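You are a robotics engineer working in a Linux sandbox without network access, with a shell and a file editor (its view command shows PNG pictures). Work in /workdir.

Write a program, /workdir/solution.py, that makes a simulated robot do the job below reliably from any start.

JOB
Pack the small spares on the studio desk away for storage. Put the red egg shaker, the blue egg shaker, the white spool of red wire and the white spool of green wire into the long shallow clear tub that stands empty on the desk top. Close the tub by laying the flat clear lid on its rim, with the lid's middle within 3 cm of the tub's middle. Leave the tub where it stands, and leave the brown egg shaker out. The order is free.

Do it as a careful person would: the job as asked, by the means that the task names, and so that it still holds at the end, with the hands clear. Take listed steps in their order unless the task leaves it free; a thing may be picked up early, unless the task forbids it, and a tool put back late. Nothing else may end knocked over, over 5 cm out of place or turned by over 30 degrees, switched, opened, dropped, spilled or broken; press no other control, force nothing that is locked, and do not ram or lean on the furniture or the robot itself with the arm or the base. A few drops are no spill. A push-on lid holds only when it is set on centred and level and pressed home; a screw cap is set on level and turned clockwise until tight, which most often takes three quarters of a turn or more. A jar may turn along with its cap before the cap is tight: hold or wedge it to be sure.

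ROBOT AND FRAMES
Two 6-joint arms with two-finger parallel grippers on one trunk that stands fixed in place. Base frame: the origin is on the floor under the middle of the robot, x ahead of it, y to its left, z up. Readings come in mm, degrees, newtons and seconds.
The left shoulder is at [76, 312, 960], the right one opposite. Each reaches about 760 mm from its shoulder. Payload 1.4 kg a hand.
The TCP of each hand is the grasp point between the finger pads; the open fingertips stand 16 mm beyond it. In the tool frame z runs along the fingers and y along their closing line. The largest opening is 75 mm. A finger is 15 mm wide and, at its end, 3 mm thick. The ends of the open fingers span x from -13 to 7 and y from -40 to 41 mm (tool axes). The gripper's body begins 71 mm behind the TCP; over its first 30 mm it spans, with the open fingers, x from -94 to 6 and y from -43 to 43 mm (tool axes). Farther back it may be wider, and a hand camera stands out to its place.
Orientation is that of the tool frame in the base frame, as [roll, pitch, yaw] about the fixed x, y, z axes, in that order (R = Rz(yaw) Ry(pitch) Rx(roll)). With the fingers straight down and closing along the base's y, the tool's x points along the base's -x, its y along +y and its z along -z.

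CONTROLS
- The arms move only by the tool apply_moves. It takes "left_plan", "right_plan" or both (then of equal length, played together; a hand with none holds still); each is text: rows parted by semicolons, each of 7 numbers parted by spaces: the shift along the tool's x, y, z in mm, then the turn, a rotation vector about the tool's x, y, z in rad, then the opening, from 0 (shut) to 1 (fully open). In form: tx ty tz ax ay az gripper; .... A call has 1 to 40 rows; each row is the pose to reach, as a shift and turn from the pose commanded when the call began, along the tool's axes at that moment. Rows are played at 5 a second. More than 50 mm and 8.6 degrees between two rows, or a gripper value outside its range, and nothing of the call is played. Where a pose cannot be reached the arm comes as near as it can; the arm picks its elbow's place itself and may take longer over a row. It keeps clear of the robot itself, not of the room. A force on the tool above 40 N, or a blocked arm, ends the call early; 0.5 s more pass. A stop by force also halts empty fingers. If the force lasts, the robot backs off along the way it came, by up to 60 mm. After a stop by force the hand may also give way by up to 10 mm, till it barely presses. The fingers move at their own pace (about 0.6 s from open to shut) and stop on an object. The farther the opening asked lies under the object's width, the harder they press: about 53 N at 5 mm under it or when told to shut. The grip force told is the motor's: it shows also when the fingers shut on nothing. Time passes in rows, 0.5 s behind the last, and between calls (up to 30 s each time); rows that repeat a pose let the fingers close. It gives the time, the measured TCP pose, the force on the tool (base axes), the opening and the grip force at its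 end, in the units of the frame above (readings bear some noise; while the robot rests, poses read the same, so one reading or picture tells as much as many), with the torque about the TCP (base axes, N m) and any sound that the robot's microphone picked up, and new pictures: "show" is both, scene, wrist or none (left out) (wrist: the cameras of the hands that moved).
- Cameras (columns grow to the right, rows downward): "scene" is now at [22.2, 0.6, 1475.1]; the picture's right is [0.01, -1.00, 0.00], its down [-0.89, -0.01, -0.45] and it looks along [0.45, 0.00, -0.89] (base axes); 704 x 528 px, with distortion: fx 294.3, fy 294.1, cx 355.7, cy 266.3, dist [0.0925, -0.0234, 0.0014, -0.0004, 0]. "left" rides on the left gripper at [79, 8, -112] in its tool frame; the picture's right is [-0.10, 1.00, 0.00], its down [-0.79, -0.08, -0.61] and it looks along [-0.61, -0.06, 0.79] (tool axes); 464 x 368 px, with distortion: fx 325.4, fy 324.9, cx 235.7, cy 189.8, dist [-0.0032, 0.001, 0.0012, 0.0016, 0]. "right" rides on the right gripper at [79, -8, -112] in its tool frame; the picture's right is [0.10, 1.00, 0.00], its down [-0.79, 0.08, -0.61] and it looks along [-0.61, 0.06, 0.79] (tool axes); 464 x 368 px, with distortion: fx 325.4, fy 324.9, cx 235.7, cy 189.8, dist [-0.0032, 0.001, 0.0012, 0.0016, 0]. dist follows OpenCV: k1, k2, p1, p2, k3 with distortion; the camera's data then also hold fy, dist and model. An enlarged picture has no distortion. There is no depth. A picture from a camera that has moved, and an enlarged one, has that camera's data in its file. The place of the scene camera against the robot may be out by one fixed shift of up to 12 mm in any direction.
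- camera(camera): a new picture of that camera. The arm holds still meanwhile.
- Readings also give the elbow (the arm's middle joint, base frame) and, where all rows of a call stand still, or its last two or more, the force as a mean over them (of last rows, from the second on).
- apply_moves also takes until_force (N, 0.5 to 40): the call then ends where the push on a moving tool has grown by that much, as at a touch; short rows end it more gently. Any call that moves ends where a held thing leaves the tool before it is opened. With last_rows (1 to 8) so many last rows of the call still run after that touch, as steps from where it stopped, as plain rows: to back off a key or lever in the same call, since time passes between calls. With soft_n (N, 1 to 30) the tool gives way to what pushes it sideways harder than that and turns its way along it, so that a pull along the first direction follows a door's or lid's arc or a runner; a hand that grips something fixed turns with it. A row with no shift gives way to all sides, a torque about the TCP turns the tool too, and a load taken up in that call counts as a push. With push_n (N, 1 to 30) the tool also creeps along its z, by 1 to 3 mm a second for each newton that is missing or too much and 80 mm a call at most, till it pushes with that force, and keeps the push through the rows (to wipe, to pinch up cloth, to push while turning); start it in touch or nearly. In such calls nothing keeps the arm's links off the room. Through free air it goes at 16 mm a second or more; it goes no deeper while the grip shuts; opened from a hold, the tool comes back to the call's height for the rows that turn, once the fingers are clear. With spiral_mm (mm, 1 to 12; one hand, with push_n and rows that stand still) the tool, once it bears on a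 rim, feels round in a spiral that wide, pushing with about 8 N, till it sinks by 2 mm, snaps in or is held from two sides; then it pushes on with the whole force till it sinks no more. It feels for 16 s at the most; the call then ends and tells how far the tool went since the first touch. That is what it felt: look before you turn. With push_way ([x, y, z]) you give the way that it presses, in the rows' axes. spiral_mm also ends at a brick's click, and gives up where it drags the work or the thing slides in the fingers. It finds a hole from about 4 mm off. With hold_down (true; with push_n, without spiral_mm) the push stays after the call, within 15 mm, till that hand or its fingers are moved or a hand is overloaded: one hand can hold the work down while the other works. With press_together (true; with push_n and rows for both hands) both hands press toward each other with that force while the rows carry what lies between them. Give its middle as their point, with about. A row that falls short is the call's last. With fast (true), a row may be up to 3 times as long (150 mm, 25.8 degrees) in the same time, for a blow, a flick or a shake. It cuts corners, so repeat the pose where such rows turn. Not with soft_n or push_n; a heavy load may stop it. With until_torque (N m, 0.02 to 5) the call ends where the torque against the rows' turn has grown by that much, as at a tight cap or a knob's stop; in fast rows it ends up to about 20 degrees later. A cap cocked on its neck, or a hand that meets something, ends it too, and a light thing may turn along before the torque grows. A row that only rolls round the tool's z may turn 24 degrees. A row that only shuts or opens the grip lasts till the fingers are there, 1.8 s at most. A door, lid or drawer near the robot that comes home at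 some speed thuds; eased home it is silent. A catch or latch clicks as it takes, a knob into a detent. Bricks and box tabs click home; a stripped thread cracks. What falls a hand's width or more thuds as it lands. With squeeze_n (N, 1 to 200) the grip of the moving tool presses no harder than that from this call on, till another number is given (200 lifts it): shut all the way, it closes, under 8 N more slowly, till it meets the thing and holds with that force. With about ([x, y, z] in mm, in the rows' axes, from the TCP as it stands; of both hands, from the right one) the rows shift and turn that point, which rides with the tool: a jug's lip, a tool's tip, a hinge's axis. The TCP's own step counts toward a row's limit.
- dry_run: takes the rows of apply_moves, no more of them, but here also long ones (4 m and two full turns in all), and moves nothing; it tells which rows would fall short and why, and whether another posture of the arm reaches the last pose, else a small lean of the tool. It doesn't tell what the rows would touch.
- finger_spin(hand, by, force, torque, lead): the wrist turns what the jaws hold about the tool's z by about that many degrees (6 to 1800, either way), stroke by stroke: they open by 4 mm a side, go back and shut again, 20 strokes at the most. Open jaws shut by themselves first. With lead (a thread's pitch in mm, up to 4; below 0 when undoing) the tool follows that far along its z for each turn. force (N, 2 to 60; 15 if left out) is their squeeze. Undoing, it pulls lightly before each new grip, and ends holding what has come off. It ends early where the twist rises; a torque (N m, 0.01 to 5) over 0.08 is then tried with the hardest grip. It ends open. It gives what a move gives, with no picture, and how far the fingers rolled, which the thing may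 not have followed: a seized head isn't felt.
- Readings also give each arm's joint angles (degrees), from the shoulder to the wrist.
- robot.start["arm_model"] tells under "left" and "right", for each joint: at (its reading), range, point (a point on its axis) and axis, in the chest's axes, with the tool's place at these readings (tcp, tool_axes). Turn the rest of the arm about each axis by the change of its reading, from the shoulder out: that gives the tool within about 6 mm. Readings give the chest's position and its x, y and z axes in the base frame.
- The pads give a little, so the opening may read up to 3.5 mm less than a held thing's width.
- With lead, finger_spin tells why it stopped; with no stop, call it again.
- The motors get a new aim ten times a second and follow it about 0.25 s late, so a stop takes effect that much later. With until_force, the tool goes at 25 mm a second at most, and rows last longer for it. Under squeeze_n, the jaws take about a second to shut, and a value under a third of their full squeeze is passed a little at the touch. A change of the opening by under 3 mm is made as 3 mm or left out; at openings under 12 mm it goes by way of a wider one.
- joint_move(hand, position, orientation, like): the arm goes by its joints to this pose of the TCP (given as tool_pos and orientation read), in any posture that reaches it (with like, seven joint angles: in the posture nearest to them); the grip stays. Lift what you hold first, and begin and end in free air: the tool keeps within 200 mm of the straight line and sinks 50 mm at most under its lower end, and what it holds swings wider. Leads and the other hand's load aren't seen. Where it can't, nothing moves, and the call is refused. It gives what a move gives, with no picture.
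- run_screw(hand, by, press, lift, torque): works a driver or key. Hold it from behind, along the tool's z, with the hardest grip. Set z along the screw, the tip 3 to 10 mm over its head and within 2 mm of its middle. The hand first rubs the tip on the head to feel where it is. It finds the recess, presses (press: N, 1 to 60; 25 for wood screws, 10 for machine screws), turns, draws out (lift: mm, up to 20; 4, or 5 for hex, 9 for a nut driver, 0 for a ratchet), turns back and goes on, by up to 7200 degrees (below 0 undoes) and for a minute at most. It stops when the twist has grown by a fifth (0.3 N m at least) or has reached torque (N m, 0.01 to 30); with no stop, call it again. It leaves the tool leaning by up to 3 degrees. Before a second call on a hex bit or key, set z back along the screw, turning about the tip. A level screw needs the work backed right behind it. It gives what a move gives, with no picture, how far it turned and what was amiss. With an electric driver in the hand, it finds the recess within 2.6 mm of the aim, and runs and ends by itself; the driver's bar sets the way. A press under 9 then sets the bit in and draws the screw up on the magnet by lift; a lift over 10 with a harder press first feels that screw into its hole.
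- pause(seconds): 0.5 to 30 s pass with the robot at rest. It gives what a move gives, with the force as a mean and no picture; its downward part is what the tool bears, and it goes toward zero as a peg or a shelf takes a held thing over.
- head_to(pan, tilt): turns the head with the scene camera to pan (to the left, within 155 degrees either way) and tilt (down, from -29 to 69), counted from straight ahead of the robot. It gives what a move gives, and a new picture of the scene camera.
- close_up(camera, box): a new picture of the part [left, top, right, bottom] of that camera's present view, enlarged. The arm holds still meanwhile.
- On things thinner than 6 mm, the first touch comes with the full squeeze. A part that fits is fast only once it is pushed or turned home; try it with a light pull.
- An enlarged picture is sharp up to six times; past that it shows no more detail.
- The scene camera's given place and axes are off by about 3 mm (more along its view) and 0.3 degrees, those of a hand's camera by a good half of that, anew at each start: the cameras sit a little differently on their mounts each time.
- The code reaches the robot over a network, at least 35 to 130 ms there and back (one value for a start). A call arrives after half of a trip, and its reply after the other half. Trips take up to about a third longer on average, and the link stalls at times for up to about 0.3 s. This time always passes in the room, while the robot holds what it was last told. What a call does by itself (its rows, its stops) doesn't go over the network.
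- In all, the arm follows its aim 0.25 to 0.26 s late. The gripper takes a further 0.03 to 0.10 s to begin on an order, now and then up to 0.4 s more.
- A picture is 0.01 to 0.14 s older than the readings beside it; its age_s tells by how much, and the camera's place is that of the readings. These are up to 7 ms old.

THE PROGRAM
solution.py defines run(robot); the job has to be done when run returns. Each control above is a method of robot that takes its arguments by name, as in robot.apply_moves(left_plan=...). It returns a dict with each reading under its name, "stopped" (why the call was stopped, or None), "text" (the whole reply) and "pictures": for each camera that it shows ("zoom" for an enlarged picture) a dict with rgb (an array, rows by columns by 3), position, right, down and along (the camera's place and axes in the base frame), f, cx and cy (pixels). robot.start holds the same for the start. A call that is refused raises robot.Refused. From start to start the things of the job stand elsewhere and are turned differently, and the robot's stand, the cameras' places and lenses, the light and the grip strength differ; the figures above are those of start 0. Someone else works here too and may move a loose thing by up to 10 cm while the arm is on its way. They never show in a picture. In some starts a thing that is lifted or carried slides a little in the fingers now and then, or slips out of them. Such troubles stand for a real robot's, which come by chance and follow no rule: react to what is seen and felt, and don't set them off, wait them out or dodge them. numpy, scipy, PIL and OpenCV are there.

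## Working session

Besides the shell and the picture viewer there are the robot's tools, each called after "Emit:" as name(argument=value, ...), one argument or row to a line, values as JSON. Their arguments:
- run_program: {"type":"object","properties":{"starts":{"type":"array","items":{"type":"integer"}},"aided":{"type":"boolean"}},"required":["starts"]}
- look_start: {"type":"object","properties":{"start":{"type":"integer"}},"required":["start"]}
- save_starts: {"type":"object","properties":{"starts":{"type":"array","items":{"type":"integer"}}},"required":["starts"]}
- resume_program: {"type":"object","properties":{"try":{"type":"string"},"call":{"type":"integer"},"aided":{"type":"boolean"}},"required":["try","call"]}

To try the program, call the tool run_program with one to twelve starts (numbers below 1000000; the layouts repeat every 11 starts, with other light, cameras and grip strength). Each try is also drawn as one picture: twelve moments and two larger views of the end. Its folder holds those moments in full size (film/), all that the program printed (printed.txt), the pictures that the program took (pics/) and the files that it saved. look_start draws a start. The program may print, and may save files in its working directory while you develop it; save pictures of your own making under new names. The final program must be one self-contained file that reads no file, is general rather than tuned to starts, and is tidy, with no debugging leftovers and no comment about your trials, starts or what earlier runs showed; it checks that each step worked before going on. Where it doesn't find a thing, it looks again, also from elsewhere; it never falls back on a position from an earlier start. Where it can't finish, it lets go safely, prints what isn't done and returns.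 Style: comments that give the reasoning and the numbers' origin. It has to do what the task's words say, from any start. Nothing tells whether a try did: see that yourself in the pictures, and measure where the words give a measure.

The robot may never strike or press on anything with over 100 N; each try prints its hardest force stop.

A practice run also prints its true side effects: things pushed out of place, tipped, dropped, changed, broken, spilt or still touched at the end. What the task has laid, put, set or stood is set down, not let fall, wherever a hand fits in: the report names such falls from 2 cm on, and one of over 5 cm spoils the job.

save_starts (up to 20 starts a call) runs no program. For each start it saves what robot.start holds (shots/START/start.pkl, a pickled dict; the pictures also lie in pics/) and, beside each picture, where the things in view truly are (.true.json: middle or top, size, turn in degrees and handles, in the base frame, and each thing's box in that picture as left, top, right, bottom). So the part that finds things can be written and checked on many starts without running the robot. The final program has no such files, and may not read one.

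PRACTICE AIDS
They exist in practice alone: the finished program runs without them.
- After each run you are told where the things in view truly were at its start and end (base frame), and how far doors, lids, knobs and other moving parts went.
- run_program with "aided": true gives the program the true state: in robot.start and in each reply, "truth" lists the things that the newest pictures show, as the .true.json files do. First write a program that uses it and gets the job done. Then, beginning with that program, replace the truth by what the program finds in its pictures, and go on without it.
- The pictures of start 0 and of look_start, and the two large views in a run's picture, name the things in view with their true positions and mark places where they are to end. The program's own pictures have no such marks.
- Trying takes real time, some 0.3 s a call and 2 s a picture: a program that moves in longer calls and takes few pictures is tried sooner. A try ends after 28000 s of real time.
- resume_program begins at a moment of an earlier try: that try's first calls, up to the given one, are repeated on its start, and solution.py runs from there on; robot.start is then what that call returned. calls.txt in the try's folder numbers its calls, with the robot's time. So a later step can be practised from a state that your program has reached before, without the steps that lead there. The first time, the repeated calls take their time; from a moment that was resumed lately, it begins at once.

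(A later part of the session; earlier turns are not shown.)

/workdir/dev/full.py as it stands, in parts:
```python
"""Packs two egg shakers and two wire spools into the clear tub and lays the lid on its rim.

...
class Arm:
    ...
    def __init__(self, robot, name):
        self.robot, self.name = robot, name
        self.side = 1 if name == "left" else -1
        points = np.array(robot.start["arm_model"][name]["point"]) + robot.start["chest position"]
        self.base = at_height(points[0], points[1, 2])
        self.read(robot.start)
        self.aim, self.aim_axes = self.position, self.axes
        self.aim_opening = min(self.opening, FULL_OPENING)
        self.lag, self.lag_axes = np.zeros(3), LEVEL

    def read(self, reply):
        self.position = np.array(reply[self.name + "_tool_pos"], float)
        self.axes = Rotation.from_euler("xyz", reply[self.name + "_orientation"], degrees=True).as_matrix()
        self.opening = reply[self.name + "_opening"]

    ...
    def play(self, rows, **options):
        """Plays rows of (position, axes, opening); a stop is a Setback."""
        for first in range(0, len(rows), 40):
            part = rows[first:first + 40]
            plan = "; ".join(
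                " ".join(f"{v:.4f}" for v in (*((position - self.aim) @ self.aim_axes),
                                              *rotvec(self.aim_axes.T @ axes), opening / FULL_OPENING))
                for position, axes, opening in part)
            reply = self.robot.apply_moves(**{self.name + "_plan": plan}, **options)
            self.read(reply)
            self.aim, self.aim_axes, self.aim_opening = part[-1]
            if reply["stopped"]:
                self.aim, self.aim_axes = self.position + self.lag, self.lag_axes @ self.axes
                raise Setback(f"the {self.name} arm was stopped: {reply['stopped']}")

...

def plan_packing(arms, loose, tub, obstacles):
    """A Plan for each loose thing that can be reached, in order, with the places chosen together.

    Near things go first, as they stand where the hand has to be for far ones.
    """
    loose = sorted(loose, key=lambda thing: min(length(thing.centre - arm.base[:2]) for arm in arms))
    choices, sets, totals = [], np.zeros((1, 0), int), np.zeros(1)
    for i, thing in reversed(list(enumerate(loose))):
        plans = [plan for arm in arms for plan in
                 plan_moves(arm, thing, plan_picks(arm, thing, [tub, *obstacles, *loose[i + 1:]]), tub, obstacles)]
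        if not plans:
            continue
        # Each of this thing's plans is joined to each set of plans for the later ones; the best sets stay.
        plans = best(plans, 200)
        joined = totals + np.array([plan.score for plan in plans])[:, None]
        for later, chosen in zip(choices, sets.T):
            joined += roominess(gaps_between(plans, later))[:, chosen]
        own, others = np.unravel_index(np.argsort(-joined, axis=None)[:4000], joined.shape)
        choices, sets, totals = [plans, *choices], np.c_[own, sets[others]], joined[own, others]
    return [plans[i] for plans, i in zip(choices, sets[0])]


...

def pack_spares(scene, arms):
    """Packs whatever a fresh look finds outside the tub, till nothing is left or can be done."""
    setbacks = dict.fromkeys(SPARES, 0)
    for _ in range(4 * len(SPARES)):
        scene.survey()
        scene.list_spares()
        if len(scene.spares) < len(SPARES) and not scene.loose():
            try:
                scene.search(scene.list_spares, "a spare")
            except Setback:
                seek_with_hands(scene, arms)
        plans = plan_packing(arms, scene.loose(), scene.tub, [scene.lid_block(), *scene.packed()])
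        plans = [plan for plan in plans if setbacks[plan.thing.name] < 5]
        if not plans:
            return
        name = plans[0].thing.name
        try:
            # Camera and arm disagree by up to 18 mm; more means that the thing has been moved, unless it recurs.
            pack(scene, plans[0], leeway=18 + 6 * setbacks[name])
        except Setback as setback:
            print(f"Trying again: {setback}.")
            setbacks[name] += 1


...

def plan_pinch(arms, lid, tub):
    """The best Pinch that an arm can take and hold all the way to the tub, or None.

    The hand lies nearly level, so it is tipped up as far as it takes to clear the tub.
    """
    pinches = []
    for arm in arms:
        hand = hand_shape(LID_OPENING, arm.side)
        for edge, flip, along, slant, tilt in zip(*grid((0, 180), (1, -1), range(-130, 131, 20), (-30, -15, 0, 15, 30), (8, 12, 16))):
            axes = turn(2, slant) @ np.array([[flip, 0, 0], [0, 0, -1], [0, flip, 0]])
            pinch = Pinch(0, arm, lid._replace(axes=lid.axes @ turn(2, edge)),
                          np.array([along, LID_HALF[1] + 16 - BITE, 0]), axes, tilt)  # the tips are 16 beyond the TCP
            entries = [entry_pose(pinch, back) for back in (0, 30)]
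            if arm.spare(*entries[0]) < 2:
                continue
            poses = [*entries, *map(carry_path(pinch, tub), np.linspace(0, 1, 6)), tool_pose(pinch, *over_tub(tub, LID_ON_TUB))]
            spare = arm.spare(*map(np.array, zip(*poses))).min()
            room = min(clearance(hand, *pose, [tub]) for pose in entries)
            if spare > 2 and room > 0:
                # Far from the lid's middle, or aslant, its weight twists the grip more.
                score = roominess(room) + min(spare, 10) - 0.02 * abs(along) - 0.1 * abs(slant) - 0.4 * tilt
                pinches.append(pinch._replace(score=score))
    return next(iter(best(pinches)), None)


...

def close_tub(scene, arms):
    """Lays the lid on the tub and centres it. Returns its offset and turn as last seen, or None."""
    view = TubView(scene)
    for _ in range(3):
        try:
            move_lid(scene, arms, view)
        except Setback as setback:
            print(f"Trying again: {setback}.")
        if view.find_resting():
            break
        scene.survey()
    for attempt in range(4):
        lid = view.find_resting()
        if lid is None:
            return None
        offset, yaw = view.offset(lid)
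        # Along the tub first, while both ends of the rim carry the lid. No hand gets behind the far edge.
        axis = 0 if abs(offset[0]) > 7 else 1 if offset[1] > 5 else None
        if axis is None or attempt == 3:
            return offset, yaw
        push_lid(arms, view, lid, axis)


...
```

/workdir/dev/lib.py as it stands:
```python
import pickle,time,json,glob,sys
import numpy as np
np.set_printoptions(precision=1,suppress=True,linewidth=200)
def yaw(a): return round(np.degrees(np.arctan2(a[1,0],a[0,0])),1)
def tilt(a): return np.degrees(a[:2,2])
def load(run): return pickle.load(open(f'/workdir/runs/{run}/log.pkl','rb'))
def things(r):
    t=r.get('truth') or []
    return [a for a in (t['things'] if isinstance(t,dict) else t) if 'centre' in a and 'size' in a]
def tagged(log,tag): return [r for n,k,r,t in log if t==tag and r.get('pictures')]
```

```bash
cd /workdir/dev; cp full.py /workdir/dev/old/full_v1.py; cat >> lib.py <<'E'
def pic(p):
    import cv2
    return {**p,'rgb':cv2.imdecode(p['png'],1)} if p.get('png') is not None else p
E
cat > an.py <<'E'
from lib import *
from scipy.spatial.transform import Rotation
# an.py RUN [first last] : detailed trace
log=load(sys.argv[1]);lo,hi=(int(sys.argv[2]),int(sys.argv[3])) if len(sys.argv)>3 else (0,1e9);arm='left';c=0
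for i,(n,k,r,tag) in enumerate(log):
    if n not in('note','start'):c+=1
    if n=='apply_moves': arm='left' if 'left_plan' in k else 'right'
    if not lo<=i<=hi:continue
    tag='/'.join(t for t in tag.split('/') if t not in('play','follow','move','pack_spares','close_tub','g','<lambda>','ls'))
    if n=='note':
        w,v=k['what'],k['v'];v0=v[0]
        if w=='sight': print(i,'   sight',v0 and (v0['middle'],v0['axis']))
        elif w=='find': print(i,'   lid',v0 and (round(v0['share'],2),v0['centre'],yaw(v0['axes']),tilt(v0['axes'])))
        elif w=='survey': print(i,'   survey tub',v0['centre'],round(v0['yaw'],1),'lid',round(v[1]['share'],2),v[1]['centre'],[(t['name'],t['middle'][:2]) for t in v[2]],'shift',v[3])
        elif w=='plan_packing' and v0: p=v0[0];print(i,'   plan',p['thing']['name'],p['arm'],p['pick']['lean'],round(p['pick']['room']),p['place']['lean'],round(p['place']['room']),p['place']['middle'])
        elif w=='plan_pinch' and v0: print(i,'   pinch',v0['arm'],v0['point'],v0['tilt'])
    elif n=='apply_moves':
        print(i,f'c{c}',tag,f"t{r['t']:.0f}",arm[0],np.array(r[arm+'_tool_pos']),'F',np.array(r[arm+'_force']),'o',r[arm+'_opening'],r['stopped'] or '')
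    elif r.get('truth'):
        T=things(r);tcp=np.array(r.get(arm+'_tool_pos',[0,0,0]))
        print(i,f'c{c}',tag,n,' '.join(f"{t['name'].split()[-1][:3]}{np.array(t['centre']).astype(int)}y{t['yaw']:.0f}t{t['tilt']}" for t in T if t['name'] in('tub lid','clear tub','egg shaker','wire spool') and t['centre'][2]<1100 and t['centre'][0]<800).replace('  ',' '))
E
python3 an.py 008_start33 0 75 | cut -c1-230; python3 an.py 008_start33 170 400 | cut -c1-200
```

```text
0 c0  start spo[456 379 835]y134t0 sha[559 335 848]y56t0 sha[ 488 -178 848]y-135t0 spo[ 596 -216 835]y10t0 lid[ 510 -370 873]y-90t0 tub[530 50 857]y0t0
1 c1  t1 l [310.9 533.5 943.4] F [ 0.4  0.4 -2. ] o 74.9 
2 c2 park t5 l [ 154.8  559.3 1029.7] F [2.4 3.1 3.3] o 74.9 
3 c3  t6 r [ 289.3 -301.2  942.1] F [ 3.8  1.2 -1.1] o 74.9 
4 c4 park t10 r [ 154.2 -555.1 1025.2] F [-1.   2.2 -3.9] o 74.9 
5 c5 survey/search/face head_to spo[456 379 835]y134t0 sha[559 335 848]y56t0 sha[ 488 -178 848]y-135t0 spo[ 596 -216 835]y10t0 lid[ 510 -370 873]y-90t0 tub[530 50 857]y0t0
6 c6 survey/search/find_tub/close_up close_up spo[456 379 835]y134t0 sha[559 335 848]y56t0 sha[ 488 -178 848]y-135t0 spo[ 596 -216 835]y10t0 lid[ 510 -370 873]y-90t0 tub[530 50 857]y0t0
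7 c7 survey/search/find_tub/close_up close_up spo[456 379 835]y134t0 sha[559 335 848]y56t0 sha[ 488 -178 848]y-135t0 spo[ 596 -216 835]y10t0 lid[ 510 -370 873]y-90t0 tub[530 50 857]y0t0
8 c8 survey/search/find_lid/close_up close_up spo[456 379 835]y134t0 sha[559 335 848]y56t0 sha[ 488 -178 848]y-135t0 spo[ 596 -216 835]y10t0 lid[ 510 -370 873]y-90t0 tub[530 50 857]y0t0
9 c9 survey/search/find_lid/close_up close_up spo[456 379 835]y134t0 sha[559 335 848]y56t0 sha[ 488 -178 848]y-135t0 spo[ 596 -216 835]y10t0 lid[ 510 -370 873]y-90t0 tub[530 50 857]y0t0
10 c10 list_spares/close_up close_up spo[456 379 835]y134t0 sha[559 335 848]y56t0 sha[ 488 -178 848]y-135t0 spo[ 596 -216 835]y10t0 lid[ 510 -370 873]y-90t0 tub[530 50 857]y0t0
11 c11 list_spares/close_up close_up spo[456 379 835]y134t0 sha[559 335 848]y56t0 sha[ 488 -178 848]y-135t0 spo[ 596 -216 835]y10t0 lid[ 510 -370 873]y-90t0 tub[530 50 857]y0t0
12    survey tub [530.1  49.7] 90.1 lid 0.82 [ 511.6 -370.6  872.3] [('blue egg', array([557.9, 334.4])), ('red spool', array([455.4, 378.3])), ('red egg', array([ 487.2, -177.7])), ('green spool', array([ 597.4, -215.8]))] shift 
13    plan red spool left 20.0 40 20.0 32 [530.1  79.7 838. ]
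14 c12 pack/approach t22 l [428.3 377.3 949.7] F [-6.4 -1.9 -2.5] o 74.9 
15 c13 pack/approach/reach t23 l [437.8 378.2 919.3] F [-3.3 -0.9  1.4] o 74.9 
16 c14 pack/approach/reach t24 l [433.3 378.1 912.3] F [-2.7 -1.3 -0.1] o 74.9 
17 c15 pack/approach/sight/look camera spo[456 379 835]y134t0 sha[559 335 848]y56t0 sha[ 488 -178 848]y-135t0 spo[ 596 -216 835]y10t0 lid[ 510 -370 873]y-90t0 tub[530 50 857]y0t0
18    sight (array([458.5, 381. , 838.6]), array([-0.1,  0. ,  1. ]))
19 c16 pack/approach/reach t25 l [446.2 381.1 882. ] F [-0.1 -0.6  2.5] o 74.9 
20 c17 pack/approach/sight/look camera spo[456 379 835]y134t0 sha[559 335 848]y56t0 sha[ 488 -178 848]y-135t0 spo[ 596 -216 835]y10t0 lid[ 510 -370 873]y-90t0 tub[530 50 857]y0t0
21    sight (array([457.6, 381.8, 838.5]), array([-0.1,  0. ,  1. ]))
22 c18 pack/approach/reach t27 l [453.3 381.5 843.7] F [-4.1  0.5  2.2] o 74.9 
23 c19 pack/approach/sight/look camera spo[456 379 835]y134t0 sha[559 335 848]y56t0 sha[ 488 -178 848]y-135t0 spo[ 596 -216 835]y10t0 lid[ 510 -370 873]y-90t0 tub[530 50 857]y0t0
24    sight (array([456. , 382. , 838.1]), array([-0.1,  0. ,  1. ]))
25 c20 pack/approach/reach t28 l [452.7 382.  843.9] F [1.7 0.6 1. ] o 74.9 
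26 c21 pack/grip t30 l [451.  381.1 841.9] F [-1.4  0.5  0.9] o 53.8 
27 c22 pack/carry_into_tub/rise/reach t31 l [443.  378.9 866.7] F [ 0.   0.1 -4.7] o 53.8 
28 c23 pack/carry_into_tub/rise/reach t32 l [450.9 381.  881.4] F [ 2.1  1.1 -3. ] o 53.8 
29 c24 pack/carry_into_tub/rise/reach t34 l [453.5 380.8 949.5] F [-0.4  0.  -4.5] o 53.8 
30 c25 pack/carry_into_tub/hover/reach t38 l [526.1  82.2 959.2] F [-7.8  5.6 -4.5] o 53.8 
31 c26 pack/carry_into_tub/hover/reach t39 l [525.4  79.2 950.8] F [ 4.6 -2.4  0.4] o 53.8 
32 c27 pack/carry_into_tub/follow_tub/close_up close_up spo[531 81 943]y136t4 sha[559 335 848]y56t0 sha[ 488 -178 848]y-135t0 spo[ 596 -216 835]y10t0 lid[ 510 -370 873]y-90t0 tub[530 50 857]y0t0
33 c28 pack/carry_into_tub/sight/look camera spo[531 81 943]y136t4 sha[559 335 848]y56t0 sha[ 488 -178 848]y-135t0 spo[ 596 -216 835]y10t0 lid[ 510 -370 873]y-90t0 tub[530 50 857]y0t0
34    sight (array([531. ,  81. , 945.9]), array([-0.1,  0. ,  1. ]))
35 c29 pack/carry_into_tub/lower/reach t41 l [523.8  78.9 884.4] F [ 2.9 -0.6 -0.9] o 53.8 
36 c30 pack/carry_into_tub/lower/reach t43 l [526.4  78.2 859. ] F [ 6.2 -2.6  0.3] o 53.8 
37 c31 pack/carry_into_tub/lower t44 l [525.2  78.6 847.7] F [ 2.  -1.4  0.9] o 53.8 
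38 c32 pack/grip t45 l [525.2  79.  847.3] F [ 6.3 -3.4  0.4] o 68.6 
39 c33 pack/withdraw/rise/reach t47 l [526.1  78.3 882.7] F [-2.   1.5 -2.2] o 68.6 
40 c34 pack/withdraw/rise/reach t48 l [528.2  79.4 962.1] F [-12.8   6.8  -4.9] o 68.6 
41 c35 pack/withdraw/rise/reach t49 l [525.6  78.1 948.6] F [-4.6  2.1 -2. ] o 68.6 
42 c36 pack/withdraw/park t56 l [ 155.2  556.9 1027.2] F [4.  2.3 4.5] o 74.6 
43 c37 survey/search/find_tub/follow_tub/close_up close_up spo[530 78 839]y135t0 sha[559 335 848]y56t0 sha[ 488 -178 848]y-135t0 spo[ 596 -216 835]y10t0 lid[ 510 -370 873]y-90t0 tub[530 50 857]y0t0
44 c38 survey/search/find_lid/close_up close_up spo[530 78 839]y135t0 sha[559 335 848]y56t0 sha[ 488 -178 848]y-135t0 spo[ 596 -216 835]y10t0 lid[ 510 -370 873]y-90t0 tub[530 50 857]y0t0
45 c39 survey/search/find_lid/close_up close_up spo[530 78 839]y135t0 sha[559 335 848]y56t0 sha[ 488 -178 848]y-135t0 spo[ 596 -216 835]y10t0 lid[ 510 -370 873]y-90t0 tub[530 50 857]y0t0
46 c40 list_spares/close_up close_up spo[530 78 839]y135t0 sha[559 335 848]y56t0 sha[ 488 -178 848]y-135t0 spo[ 596 -216 835]y10t0 lid[ 510 -370 873]y-90t0 tub[530 50 857]y0t0
47 c41 list_spares/close_up close_up spo[530 78 839]y135t0 sha[559 335 848]y56t0 sha[ 488 -178 848]y-135t0 spo[ 596 -216 835]y10t0 lid[ 510 -370 873]y-90t0 tub[530 50 857]y0t0
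48    survey tub [530.6  51.5] 90.2 lid 0.88 [ 511.8 -368.6  872.5] [('red spool', array([531.2,  79.6])), ('blue egg', array([558. , 336.4])), ('red egg', array([ 487.8, -176.1])), ('green spool', array([ 597.6, -214.2]))] shift 
49    plan red egg right 10.0 26 10.0 19 [494.8 -38.6 849. ]
50 c42 pack/approach t65 r [ 485.8 -165.6  956.3] F [-10.1  -3.8  -3.9] o 66.0 
51 c43 pack/approach/reach t66 r [ 487.1 -164.9  920.9] F [-11.6  -2.3  -2.6] o 66.0 
52 c44 pack/approach/sight/look camera spo[530 78 839]y135t0 sha[559 335 848]y56t0 sha[ 488 -178 848]y-135t0 spo[ 596 -216 835]y10t0 lid[ 510 -370 873]y-90t0 tub[530 50 857]y0t0
53    sight (array([ 487.7, -172.9,  851.3]), array([0., 0., 1.]))
54 c45 pack/approach/reach t67 r [ 488.6 -162.3  886.4] F [2.2 1.2 1.2] o 66.0 
55 c46 pack/approach/sight/look camera spo[530 78 839]y135t0 sha[559 335 848]y56t0 sha[ 488 -178 848]y-135t0 spo[ 596 -216 835]y10t0 lid[ 510 -370 873]y-90t0 tub[530 50 857]y0t0
56    sight (array([ 487.8, -174.3,  849.8]), array([0., 0., 1.]))
57 c47 pack/approach/reach t69 r [ 485.8 -166.1  850.5] F [-0.3  1.3  0.7] o 66.0 
58 c48 pack/approach/sight/look camera spo[530 78 839]y135t0 sha[559 335 848]y56t0 sha[ 488 -178 848]y-135t0 spo[ 596 -216 835]y10t0 lid[ 510 -370 873]y-90t0 tub[530 50 857]y0t0
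59    sight None
60 c49 pack/approach/reach t70 r [ 487.2 -170.   849.1] F [-1.9 -0.3  0.8] o 66.0 
61 c50 pack/grip t72 r [ 487.2 -170.5  846.5] F [-1.3 -0.8  0. ] o 42.6 
62 c51 pack/carry_into_tub/rise/reach t74 r [ 483.5 -172.7  872.3] F [-7.3 -1.3 -2.3] o 42.6 
63 c52 pack/carry_into_tub/rise/reach t75 r [ 487.2 -171.   884.7] F [ 0.6  0.5 -3.6] o 42.6 
64 c53 pack/carry_into_tub/rise/reach t77 r [ 489.9 -170.6  951.6] F [ 0.4  0.1 -1.9] o 42.6 
65 c54 pack/carry_into_tub/hover/reach t82 r [492.  -41.1 959.1] F [ 1.5 -0.2 -0.5] o 42.6 
66 c55 pack/carry_into_tub/hover/reach t83 r [489.5 -37.7 953.8] F [-1.5 -2.2  0. ] o 42.6 
67 c56 pack/carry_into_tub/follow_tub/close_up close_up spo[530 78 839]y135t0 sha[559 335 848]y56t0 sha[499 -40 955]y-50t7 spo[ 596 -216 835]y10t0 lid[ 510 -370 873]y-90t0 tub[530 50 857]y0t0
68 c57 pack/carry_into_tub/sight/look camera spo[530 78 839]y135t0 sha[559 335 848]y56t0 sha[499 -40 955]y-50t7 spo[ 596 -216 835]y10t0 lid[ 510 -370 873]y-90t0 tub[530 50 857]y0t0
69    sight (array([497.2, -37.4, 956.6]), array([0., 0., 1.]))
70 c58 pack/carry_into_tub/lower/reach t85 r [488.7 -36.9 888.7] F [-9.  -5.5 -2.2] o 42.6 
71 c59 pack/carry_into_tub/lower/reach t86 r [490.1 -37.2 863.4] F [-1.4 -1.1  0. ] o 42.6 
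72 c60 pack/carry_into_tub/lower t88 r [489.3 -38.8 851.6] F [6.  4.8 3.1] o 42.6 
73 c61 pack/grip t90 r [488.4 -37.9 852. ] F [-1.6  0.1  0. ] o 56.7 
74 c62 pack/withdraw/rise/reach t91 r [486.  -39.6 881.7] F [-7.7 -4.1 -2.1] o 56.7 
75 c63 pack/withdraw/rise/reach t92 r [489.2 -37.9 894.8] F [-9.7 -5.6 -2.7] o 56.7 
170 c143 move_lid/take_lid/reach t207 l [ 440.9 -246.2  892.9] F [-0.1 -0.6 -0.5] o 71.5 
171 c144 move_lid/take_lid/reach t209 l [ 441.6 -271.7  893.9] F [-6.5  9.5  3.4] o 71.5 
172 c145 move_lid/take_lid/reach t210 l [ 442.9 -275.2  895.3] F [-4.2  6.8  1.2] o 71.5 
173 c146 move_lid/take_lid t212 l [ 441.1 -274.8  894.6] F [ 0.3 -0.5 -2.1] o 9.4 
174 c147 move_lid/take_lid/grip t214 l [ 443.8 -279.6  911.7] F [ 2.6 -3.3 -2. ] o 6.0 
175 c148 move_lid/lay_lid/reach t215 l [ 441.2 -277.4  935. ] F [ 3.3 -3.3 -1.1] o 5.2 
176 c149 move_lid/lay_lid/reach t217 l [ 440.7 -277.2  958.6] F [ 2.9 -3.5 -2.2] o 5.2 
177 c150 move_lid/lay_lid t224 l [423.3 -18.3 986.6] F [-1.9  1.5  1.5] o 5.2 
178 c151 move_lid/lay_lid/find/close_up close_up spo[530 78 839]y135t0 sha[531 157 852]y-25t0 sha[496 -40 852]y-50t0 spo[563 -37 839]y24t0 lid[532 36 972]y-7t6 tub[530 50 857]y0t0
179    lid (np.float64(0.98), array([531.6,  39. , 972.6]), np.float64(83.4), array([6.4, 0.4]))
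180 c152 move_lid/lay_lid/reach t226 l [417.2 -13.6 943.3] F [-0.8  2.1  0.9] o 5.2 
181 c153 move_lid/lay_lid/reach t227 l [413.4 -15.5 940.6] F [-1.5  2.9  0.6] o 5.2 
182 c154 move_lid/lay_lid/find/close_up close_up spo[530 78 839]y135t0 sha[531 157 852]y-25t0 sha[496 -40 852]y-50t0 spo[563 -37 839]y24t0 lid[516 55 930]y1t5 tub[530 50 857]y0t0
183    lid (np.float64(0.99), array([516.7,  58.4, 930.8]), np.float64(90.8), array([4.8, 0. ]))
184 c155 move_lid/lay_lid/reach t228 l [410.6 -19.8 928.7] F [-1.3  3.7  2.7] o 5.2 
185 c156 move_lid/lay_lid/find/close_up close_up spo[530 78 839]y135t0 sha[531 157 852]y-25t0 sha[496 -40 852]y-50t0 spo[563 -37 839]y24t0 lid[514 51 919]y1t5 tub[530 50 857]y0t0
186    lid (np.float64(0.99), array([514.2,  54.2, 919.2]), np.float64(90.7), array([ 5.1, -0.2]))
187 c157 move_lid/lay_lid t230 l [410.  -20.  914.8] F [-1.3  2.3  2. ] o 5.2 
188 c158 move_lid/release_lid/grip t231 l [410.2 -20.4 914.5] F [-0.2 -0.7  1. ] o 14.0 
189 c159 move_lid/release_lid/grip t232 l [410.2 -20.4 914.5] F [0.3 0.4 1.9] o 22.1 
190 c160 move_lid/release_lid/grip t234 l [410.2 -20.3 914.4] F [-1.2  3.   0.6] o 30.2 
191 c161 move_lid/release_lid/grip t235 l [410.4 -20.8 914.5] F [-0.7  0.2  0.2] o 40.0 
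192 c162 move_lid/release_lid/grip t236 l [410.4 -20.7 914.5] F [-1.4  1.8  0.9] o 50.2 
193 c163 move_lid/release_lid t238 l [372.3 -25.  908.5] F [ 3.  -2.7 -1.6] o 50.2 
194 c164 move_lid/withdraw/rise/reach t239 l [373.3 -26.9 943.7] F [ 2.  -2.4 -4.1] o 50.2 
195 c165 move_lid/withdraw/rise/reach t240 l [373.5 -27.1 949.3] F [ 2.3 -2.4 -3.5] o 50.2 
196 c166 move_lid/withdraw/park t248 l [ 153.4  559.5 1030.5] F [ 1.1  0.4 -1.7] o 74.1 
197 c167 move_lid/withdraw/park t249 l [ 152.8  559.4 1031.3] F [ 1.6  0.5 -2.1] o 74.1 
198 c168 find_resting/find/close_up close_up spo[530 78 839]y135t0 sha[531 157 852]y-25t0 sha[496 -40 852]y-50t0 spo[563 -37 839]y24t0 lid[513 50 898]y0t0 tub[530 50 857]y0t0
199    lid (np.float64(1.0), array([513.5,  53.3, 898.7]), np.float64(90.6), array([ 0. , -0.2]))
200 c169 find_resting/find/close_up close_up spo[530 78 839]y135t0 sha[531 157 852]y-25t0 sha[496 -40 852]y-50t0 spo[563 -37 839]y24t0 lid[513 50 898]y0t0 tub[530 50 857]y0t0
201    lid (np.float64(1.0), array([513.5,  53.2, 898.8]), np.float64(90.6), array([ 0. , -0.2]))
202 c170 push_lid/reach t256 l [385.2  69.6 977.7] F [0.9 0.8 2.2] o 0.0 
203 c171 push_lid/reach t258 l [386.6  67.6 892.6] F [-1.6  2.2  1.7] o 0.0 
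204 c172 push_lid/reach t259 l [385.9  67.5 892. ] F [ 0.  -2.3  0.3] o 0.0 
205 c173 push_lid t261 l [407.2  71.3 888.7] F [-3.4  2.4 -0.1] o 0.0 
206 c174 push_lid/find_resting/find/close_up close_up spo[530 78 839]y135t0 sha[531 157 852]y-25t0 sha[496 -40 852]y-50t0 spo[563 -37 839]y24t0 lid[514 50 898]y0t0 tub[530 50 857]y0t0
207    lid (np.float64(0.81), array([514.2,  53.3, 898.7]), np.float64(90.5), array([ 0.1, -0.2]))
208 c175 push_lid t263 l [417.3  71.  888.4] F [-3.9  2.9  0.2] o 0.0 
209 c176 push_lid/find_resting/find/close_up close_up spo[530 78 839]y135t0 sha[531 157 852]y-25t0 sha[496 -40 852]y-50t0 spo[563 -37 839]y24t0 lid[523 49 898]y0t0 tub[530 50 857]y0t0
210    lid (np.float64(0.77), array([523.8,  52.1, 898.9]), np.float64(89.8), array([-0.1, -0.1]))
211 c177 push_lid t264 l [423.9  71.6 887.8] F [-3.   1.4  0.1] o 0.0 
212 c178 push_lid/find_resting/find/close_up close_up spo[530 78 839]y135t0 sha[531 157 852]y-25t0 sha[496 -40 852]y-50t0 spo[563 -37 839]y24t0 lid[530 48 898]y-1t0 tub[530 50 857]y0t0
213    lid (np.float64(0.77), array([535.6,  50.5, 898.4]), np.float64(90.6), array([ 3.3, -1.2]))
214 c179 push_lid t266 l [408.9  69.6 885. ] F [ 2.3 -3.1  0.1] o 0.0 
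215 c180 push_lid/withdraw/rise/reach t267 l [405.4  72.8 913.7] F [-0.2  0.4 -2.4] o 0.0 
216 c181 push_lid/withdraw/rise/reach t268 l [407.7  69.9 924.2] F [-2.4  3.4 -1.8] o 0.0 
217 c182 push_lid/withdraw/rise/reach t269 l [410.2  69.1 950.3] F [-0.2  0.7 -2.9] o 0.0 
218 c183 push_lid/withdraw/park t275 l [ 154.7  558.1 1033.5] F [ 1.5  1.  -0.9] o 73.1 
219 c184 find_resting/find/close_up close_up spo[530 78 839]y135t0 sha[531 157 852]y-25t0 sha[496 -40 852]y-50t0 spo[563 -37 839]y24t0 lid[530 48 898]y-1t0 tub[530 50 857]y0t0
220    lid (np.float64(1.0), array([530.3,  51.3, 898.7]), np.float64(89.4), array([ 0. , -0.3]))
```

View /workdir/runs/008_start34/film.png

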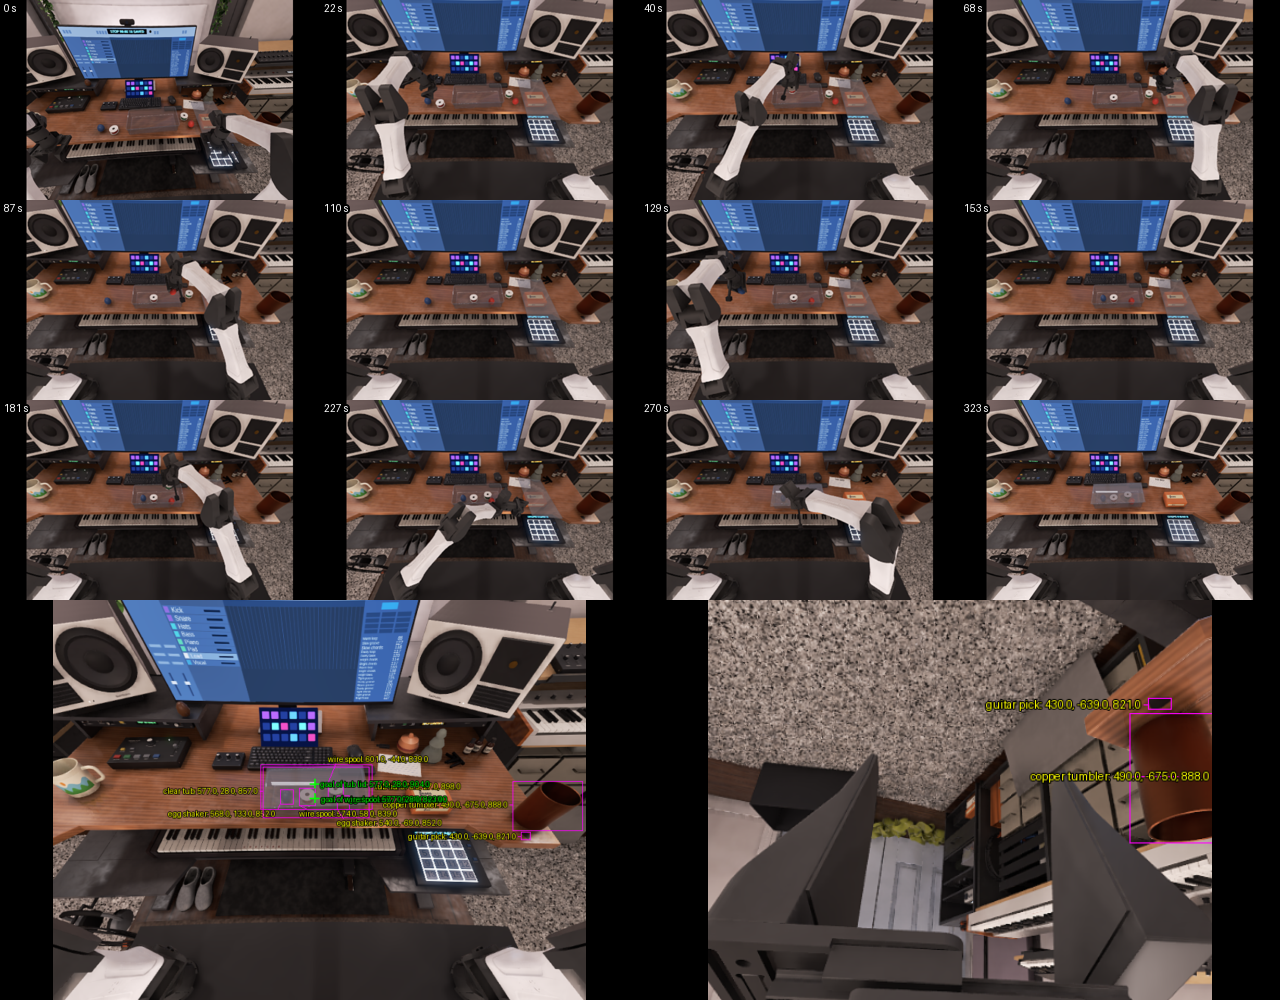

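```bash
cd /workdir/dev && cat build.sh && wc -l p*.py rec.py an.py lib.py && cat p1_core.py p2_arm.py
```

```text
cd /workdir/dev; cat p[1-9]_*.py > full.py; if [ "$1" = clean ]; then cp full.py ../solution.py; else cat full.py rec.py > ../solution.py; fi; python3 -m py_compile full.py
  124 p1_core.py
  167 p2_arm.py
  180 p3_plan.py
  202 p4_see.py
  128 p5_eyes.py
  160 p6_spares.py
  240 p7_lid.py
   40 rec.py
   21 an.py
   13 lib.py
 1275 total
"""Packs two egg shakers and two wire spools into the clear tub and lays the lid on its rim.

The scene camera finds things by their known outlines; each hand's own camera guides the last
centimetres. Lengths are in mm and angles in degrees, in the base frame unless said otherwise.
"""
from collections import namedtuple

import cv2
import numpy as np
from scipy.optimize import least_squares
from scipy.spatial.transform import Rotation

# Measured sizes of the furniture and the things. Where they stand is always taken from pictures.
DESK = 820.0
TUB_HALF = np.array([174.0, 89.5])      # to the outer edge of the rim
TUB_FLOOR = 3.0                         # thickness
RIM = DESK + 75
LID_HALF = np.array([177.5, 92.5])
LID_THICK = 6.0
LID_ON_BOX = DESK + 50 + LID_THICK / 2  # height of its middle on the fuse box, which is 50 high
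LID_ON_TUB = RIM + LID_THICK / 2
SPARES = ("red egg", "blue egg", "red spool", "green spool")
WIDTH = {"egg": 44.0, "spool": 56.0}
HEIGHT = {"egg": 56.0, "spool": 30.0}
MIDDLE = {"egg": 26.0, "spool": 15.0}   # over what it stands on; an egg's blunt end is down

UP = np.array([0.0, 0.0, 1.0])
LEVEL = np.eye(3)
CORNERS = np.array([[1, 1], [1, -1], [-1, -1], [-1, 1]])


class Setback(Exception):
    """A step did not work out; it may be tried again after a fresh look."""


# ---------------------------------------------------------------- geometry

def turn(axis, degrees):
    """Rotation matrices about the x (0), y (1) or z (2) axis; degrees may be an array."""
    a = np.radians(np.asarray(degrees, float))
    m = np.zeros(a.shape + (3, 3))
    i, j = (axis + 1) % 3, (axis + 2) % 3
    m[..., axis, axis] = 1
    m[..., i, i] = m[..., j, j] = np.cos(a)
    m[..., j, i], m[..., i, j] = np.sin(a), -np.sin(a)
    return m


def rotvec(matrix):
    return Rotation.from_matrix(matrix).as_rotvec()


def from_rotvec(vector):
    return Rotation.from_rotvec(vector).as_matrix()


def length(v):
    return np.linalg.norm(v, axis=-1)


def unit(v):
    return v / length(v)[..., None]


def yaw_of(axes):
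    return np.degrees(np.arctan2(axes[1, 0], axes[0, 0]))


def tilt_of(axis):
    return np.degrees(np.arccos(min(abs(axis[2]), 1.0)))


def at_height(point, z):
    return np.r_[point[:2], z]


def grid(*ranges):
    return [g.ravel() for g in np.meshgrid(*ranges, indexing="ij")]


def leaning(heading, lean):
    """Tool axes with the fingers down, their tips swung by lean toward heading, closing level."""
    return turn(2, heading) @ turn(1, 180 - np.asarray(lean, float))


class Camera:
    """One picture, with the model that maps between its pixels and the base frame."""

    def __init__(self, picture, shift=0.0):
        # The slight blur takes out the grain.
        self.rgb = cv2.GaussianBlur(np.array(picture["rgb"], np.float32), (0, 0), 0.9)
        self.position = np.array(picture["position"], float) + shift
        self.axes = np.array([picture["right"], picture["down"], picture["along"]], float).T
        self.focal = np.array([picture["f"], picture.get("fy", picture["f"])], float)
        self.centre = np.array([picture["cx"], picture["cy"]], float)
        self.dist = np.array(picture.get("dist", np.zeros(5)), float)

    def project(self, points):
        local = (np.asarray(points, float) - self.position) @ self.axes
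        x, y = np.moveaxis(local[..., :2] / np.maximum(local[..., 2:], 1.0), -1, 0)
        k1, k2, p1, p2, k3 = self.dist
        r2 = x * x + y * y
        held = np.minimum(r2, 4.0)  # far outside the picture the polynomial would fold back
        radial = 1 + held * (k1 + held * (k2 + held * k3))
        u = x * radial + 2 * p1 * x * y + p2 * (held + 2 * np.minimum(x * x, 4.0))
        v = y * radial + 2 * p2 * x * y + p1 * (held + 2 * np.minimum(y * y, 4.0))
        return np.stack([u, v], -1) * self.focal + self.centre

    def rays(self, pixels):
        flat = (np.asarray(pixels, float).reshape(-1, 1, 2) - self.centre) / self.focal
        flat = cv2.undistortPoints(flat, np.eye(3), self.dist).reshape(-1, 2)
        return unit(np.c_[flat, np.ones(len(flat))] @ self.axes.T)

    def slide(self, point, z):
        """The point at height z on the same line of sight."""
        ray = point - self.position
        return self.position + ray * (z - self.position[2]) / ray[2]

    def sample(self, image, points):
        """Values of image (of the picture's size) where points appear; NaN outside of it."""
        pixels = np.clip(self.project(points), -1e4, 1e4).astype(np.float32)
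        values = cv2.remap(image, pixels.reshape(-1, pixels.shape[-2], 2), None, cv2.INTER_LINEAR,
                           borderValue=(np.nan,) * 4)
        return values.reshape(pixels.shape[:-1] + image.shape[2:])


# ---------------------------------------------------------------- the arms

# Link lengths and joint ranges as robot.start["arm_model"] gives them. The joints are: base turn,
# shoulder, elbow, wrist pitch, wrist yaw, roll.
UPPER_ARM, FOREARM, WRIST_LINK, SHOULDER_OUT = 264.0, 252.2, 73.8, 20.0
ELBOW_BEND = 13.8  # the elbow's reading when the arm is stretched
TCP_TO_WRIST = np.array([-44.0, 0.0, -166.5])
JOINT_LOW = np.array([-140.0, -88.0, 20.0, -88.0, -88.0, -118.0])
JOINT_HIGH = np.array([140.0, 118.0, 175.0, 88.0, 88.0, 118.0])
FULL_OPENING = 75.0
CRUISE = RIM + 55  # a TCP this high keeps the hand and a held spare some 25 mm over the rim


def hand_shape(opening, side):
    """The hand as balls (x, y, z, radius) in the tool frame."""
    balls = []
    for back in np.linspace(0, 1, 11):  # wedge-shaped fingers, 80 long
        for x in np.linspace(7, -13 - 81 * back, 3 + int(4 * back)):
            for y in (opening / 2, opening / 2 + 3 + 25 * back):
                balls += [(x, y, 16 - 80 * back, 0), (x, -y, 16 - 80 * back, 0)]
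    balls += [(x, y, -80, 9) for x in np.linspace(-88, 0, 6) for y in np.linspace(-35, 35, 5)]  # body
    balls += [(-44, 0, z, 30) for z in np.linspace(-110, -240, 6)]  # wrist
    balls += [(x, side * 6, -118, 6) for x in np.linspace(-10, 75, 10)]  # the camera's stalk
    balls.append((86, side * 8, -120, 16))  # camera
    return np.array(balls, float)


def placed(balls, position, axes):
    """Balls given in the tool frame, carried to one or many poses of the tool: (centres, radii)."""
    return balls[:, :3] @ np.swapaxes(axes, -1, -2) + np.asarray(position)[..., None, :], balls[:, 3]


def eased(count):
    """Shares of the way, row by row, that start and end gently; the largest step is 1.5 / count."""
    s = np.arange(1, count + 1) / count
    return s * s * (3 - 2 * s)


class Arm:
    """Moves one arm to poses in the base frame.

    Rows count from the commanded pose, which the robot does not tell, so it is kept in aim. The
    soft joints come to rest short of it; lag is that gap as last seen in free air, and is added
    to every goal.
    """

    def __init__(self, robot, name):
        self.robot, self.name = robot, name
        self.side = 1 if name == "left" else -1
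        points = np.array(robot.start["arm_model"][name]["point"]) + robot.start["chest position"]
        self.base = at_height(points[0], points[1, 2])
        self.read(robot.start)
        self.aim, self.aim_axes = self.position, self.axes
        self.aim_opening = min(self.opening, FULL_OPENING)
        self.lag, self.lag_axes = np.zeros(3), LEVEL

    def read(self, reply):
        self.position = np.array(reply[self.name + "_tool_pos"], float)
        self.axes = Rotation.from_euler("xyz", reply[self.name + "_orientation"], degrees=True).as_matrix()
        self.opening = reply[self.name + "_opening"]

    def look(self):
        return Camera(self.robot.camera(camera=self.name)["pictures"][self.name])

    def joints(self, position, axes):
        """Joint angles for tool poses, and how many degrees they keep from the nearest limit."""
        wrist = position + axes @ TCP_TO_WRIST - self.base
        heading = np.degrees(np.arctan2(wrist[..., 1], wrist[..., 0]))
        m = turn(2, -heading) @ axes
        pitch = np.arctan2(m[..., 0, 2], m[..., 2, 2]) % (2 * np.pi)
        out = length(wrist[..., :2]) - SHOULDER_OUT - WRIST_LINK * np.sin(pitch)
        high = wrist[..., 2] - WRIST_LINK * np.cos(pitch)
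        span = np.hypot(out, high)
        bend = np.arccos(np.clip((span**2 - UPPER_ARM**2 - FOREARM**2) / (2 * UPPER_ARM * FOREARM), -1, 1))
        shoulder = np.arctan2(out, high) - np.arctan2(FOREARM * np.sin(bend), UPPER_ARM + FOREARM * np.cos(bend))
        shoulder, elbow = np.degrees(shoulder), np.degrees(bend) + ELBOW_BEND
        q = np.stack([heading, shoulder, elbow, np.degrees(pitch) - shoulder - elbow,
                      -np.degrees(np.arcsin(np.clip(m[..., 1, 2], -1, 1))),
                      np.degrees(np.arctan2(m[..., 1, 0], m[..., 1, 1]))], -1)
        short = np.maximum(span - UPPER_ARM - FOREARM, 0)
        return q, np.minimum(q - JOINT_LOW, JOINT_HIGH - q).min(-1) - short

    def pose(self, q):
        """The tool's position and axes at these joint angles."""
        pitches = np.radians([q[1], q[1] + q[2] - ELBOW_BEND, q[1:4].sum()])
        links = np.array([UPPER_ARM, FOREARM, WRIST_LINK])
        wrist = turn(2, q[0]) @ [SHOULDER_OUT + links @ np.sin(pitches), 0, links @ np.cos(pitches)]
        axes = turn(2, q[0]) @ turn(1, q[1:4].sum()) @ turn(0, q[4]) @ turn(2, q[5])
        return self.base + wrist - axes @ TCP_TO_WRIST, axes

    def spare(self, position, axes):
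        return self.joints(position, axes)[1]

    def heading_to(self, points):
        out = points - self.base
        return np.degrees(np.arctan2(out[..., 1], out[..., 0]))

    def within_reach(self, position, axes):
        """The axes, swung outward no more than it takes to reach the position with 6 degrees to spare."""
        about = unit(np.cross(position - self.base, UP))
        swung = from_rotvec(np.radians(np.arange(0, 60, 2.0))[:, None] * about) @ axes
        return swung[np.argmax(np.minimum(self.spare(position, swung), 6))]

    def path(self, start, goal, by_joints):
        """A function of 0..1 that runs from one pose to another, straight or by the joints."""
        if by_joints:
            a, b = self.joints(*start)[0], self.joints(*goal)[0]
            return lambda s: self.pose(a + s * (b - a))
        swing = rotvec(goal[1] @ start[1].T)
        return lambda s: (start[0] + s * (goal[0] - start[0]), from_rotvec(s * swing) @ start[1])

    def follow(self, path, opening=None, step=30.0, **options):
        """Runs along a path of commanded poses, at most step mm a row."""
        opening = self.aim_opening if opening is None else opening
        fine = [path(s) for s in np.linspace(0, 1, 21)]
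        # A radian counts as 300 mm, so a step of 42 stays under a row's limits (50 mm, 8.6 degrees).
        way = 20 * max(max(length(b[0] - a[0]), 300 * length(rotvec(b[1] @ a[1].T))) for a, b in zip(fine, fine[1:]))
        self.play([(*path(s), self.aim_opening + s * (opening - self.aim_opening))
                   for s in eased(int(1.5 * way / step) + 1)], **options)

    def move(self, position, axes=None, by_joints=False, **options):
        goal = position + self.lag, self.aim_axes if axes is None else self.lag_axes @ axes
        self.follow(self.path((self.aim, self.aim_axes), goal, by_joints), **options)

    def reach(self, position, axes, tolerance=3.0, **options):
        """A move that ends in free air, and is topped up till the readings agree with the goal."""
        self.move(position, axes, **options)
        for _ in range(2):
            self.note_lag()
            if length(self.position - position) < tolerance:
                break
            self.move(position, axes, step=10)
        self.note_lag()

    def rise(self, z=CRUISE, step=20.0):
        if self.position[2] < z - 5:
            goal = at_height(self.position, z)
            self.reach(goal, self.within_reach(goal, self.axes), tolerance=8, step=step)

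    def park(self):
        """Swings the arm out to its own side, high over the desk and out of the scene camera's way."""
        self.move(*self.pose(np.array([self.side * 70.0, -12, 105, 62, 0, 0])),
                  by_joints=True, opening=FULL_OPENING, step=42)
        self.note_lag()

    def grip(self, opening, rows=3, **options):
        self.play([(self.aim, self.aim_axes, opening)] * rows, **options)

    def play(self, rows, **options):
        """Plays rows of (position, axes, opening); a stop is a Setback."""
        for first in range(0, len(rows), 40):
            part = rows[first:first + 40]
            plan = "; ".join(
                " ".join(f"{v:.4f}" for v in (*((position - self.aim) @ self.aim_axes),
                                              *rotvec(self.aim_axes.T @ axes), opening / FULL_OPENING))
                for position, axes, opening in part)
            reply = self.robot.apply_moves(**{self.name + "_plan": plan}, **options)
            self.read(reply)
            self.aim, self.aim_axes, self.aim_opening = part[-1]
            if reply["stopped"]:
                self.aim, self.aim_axes = self.position + self.lag, self.lag_axes @ self.axes
                raise Setback(f"the {self.name} arm was stopped: {reply['stopped']}")

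    def note_lag(self):
        self.lag, self.lag_axes = self.aim - self.position, self.aim_axes @ self.axes.T
```

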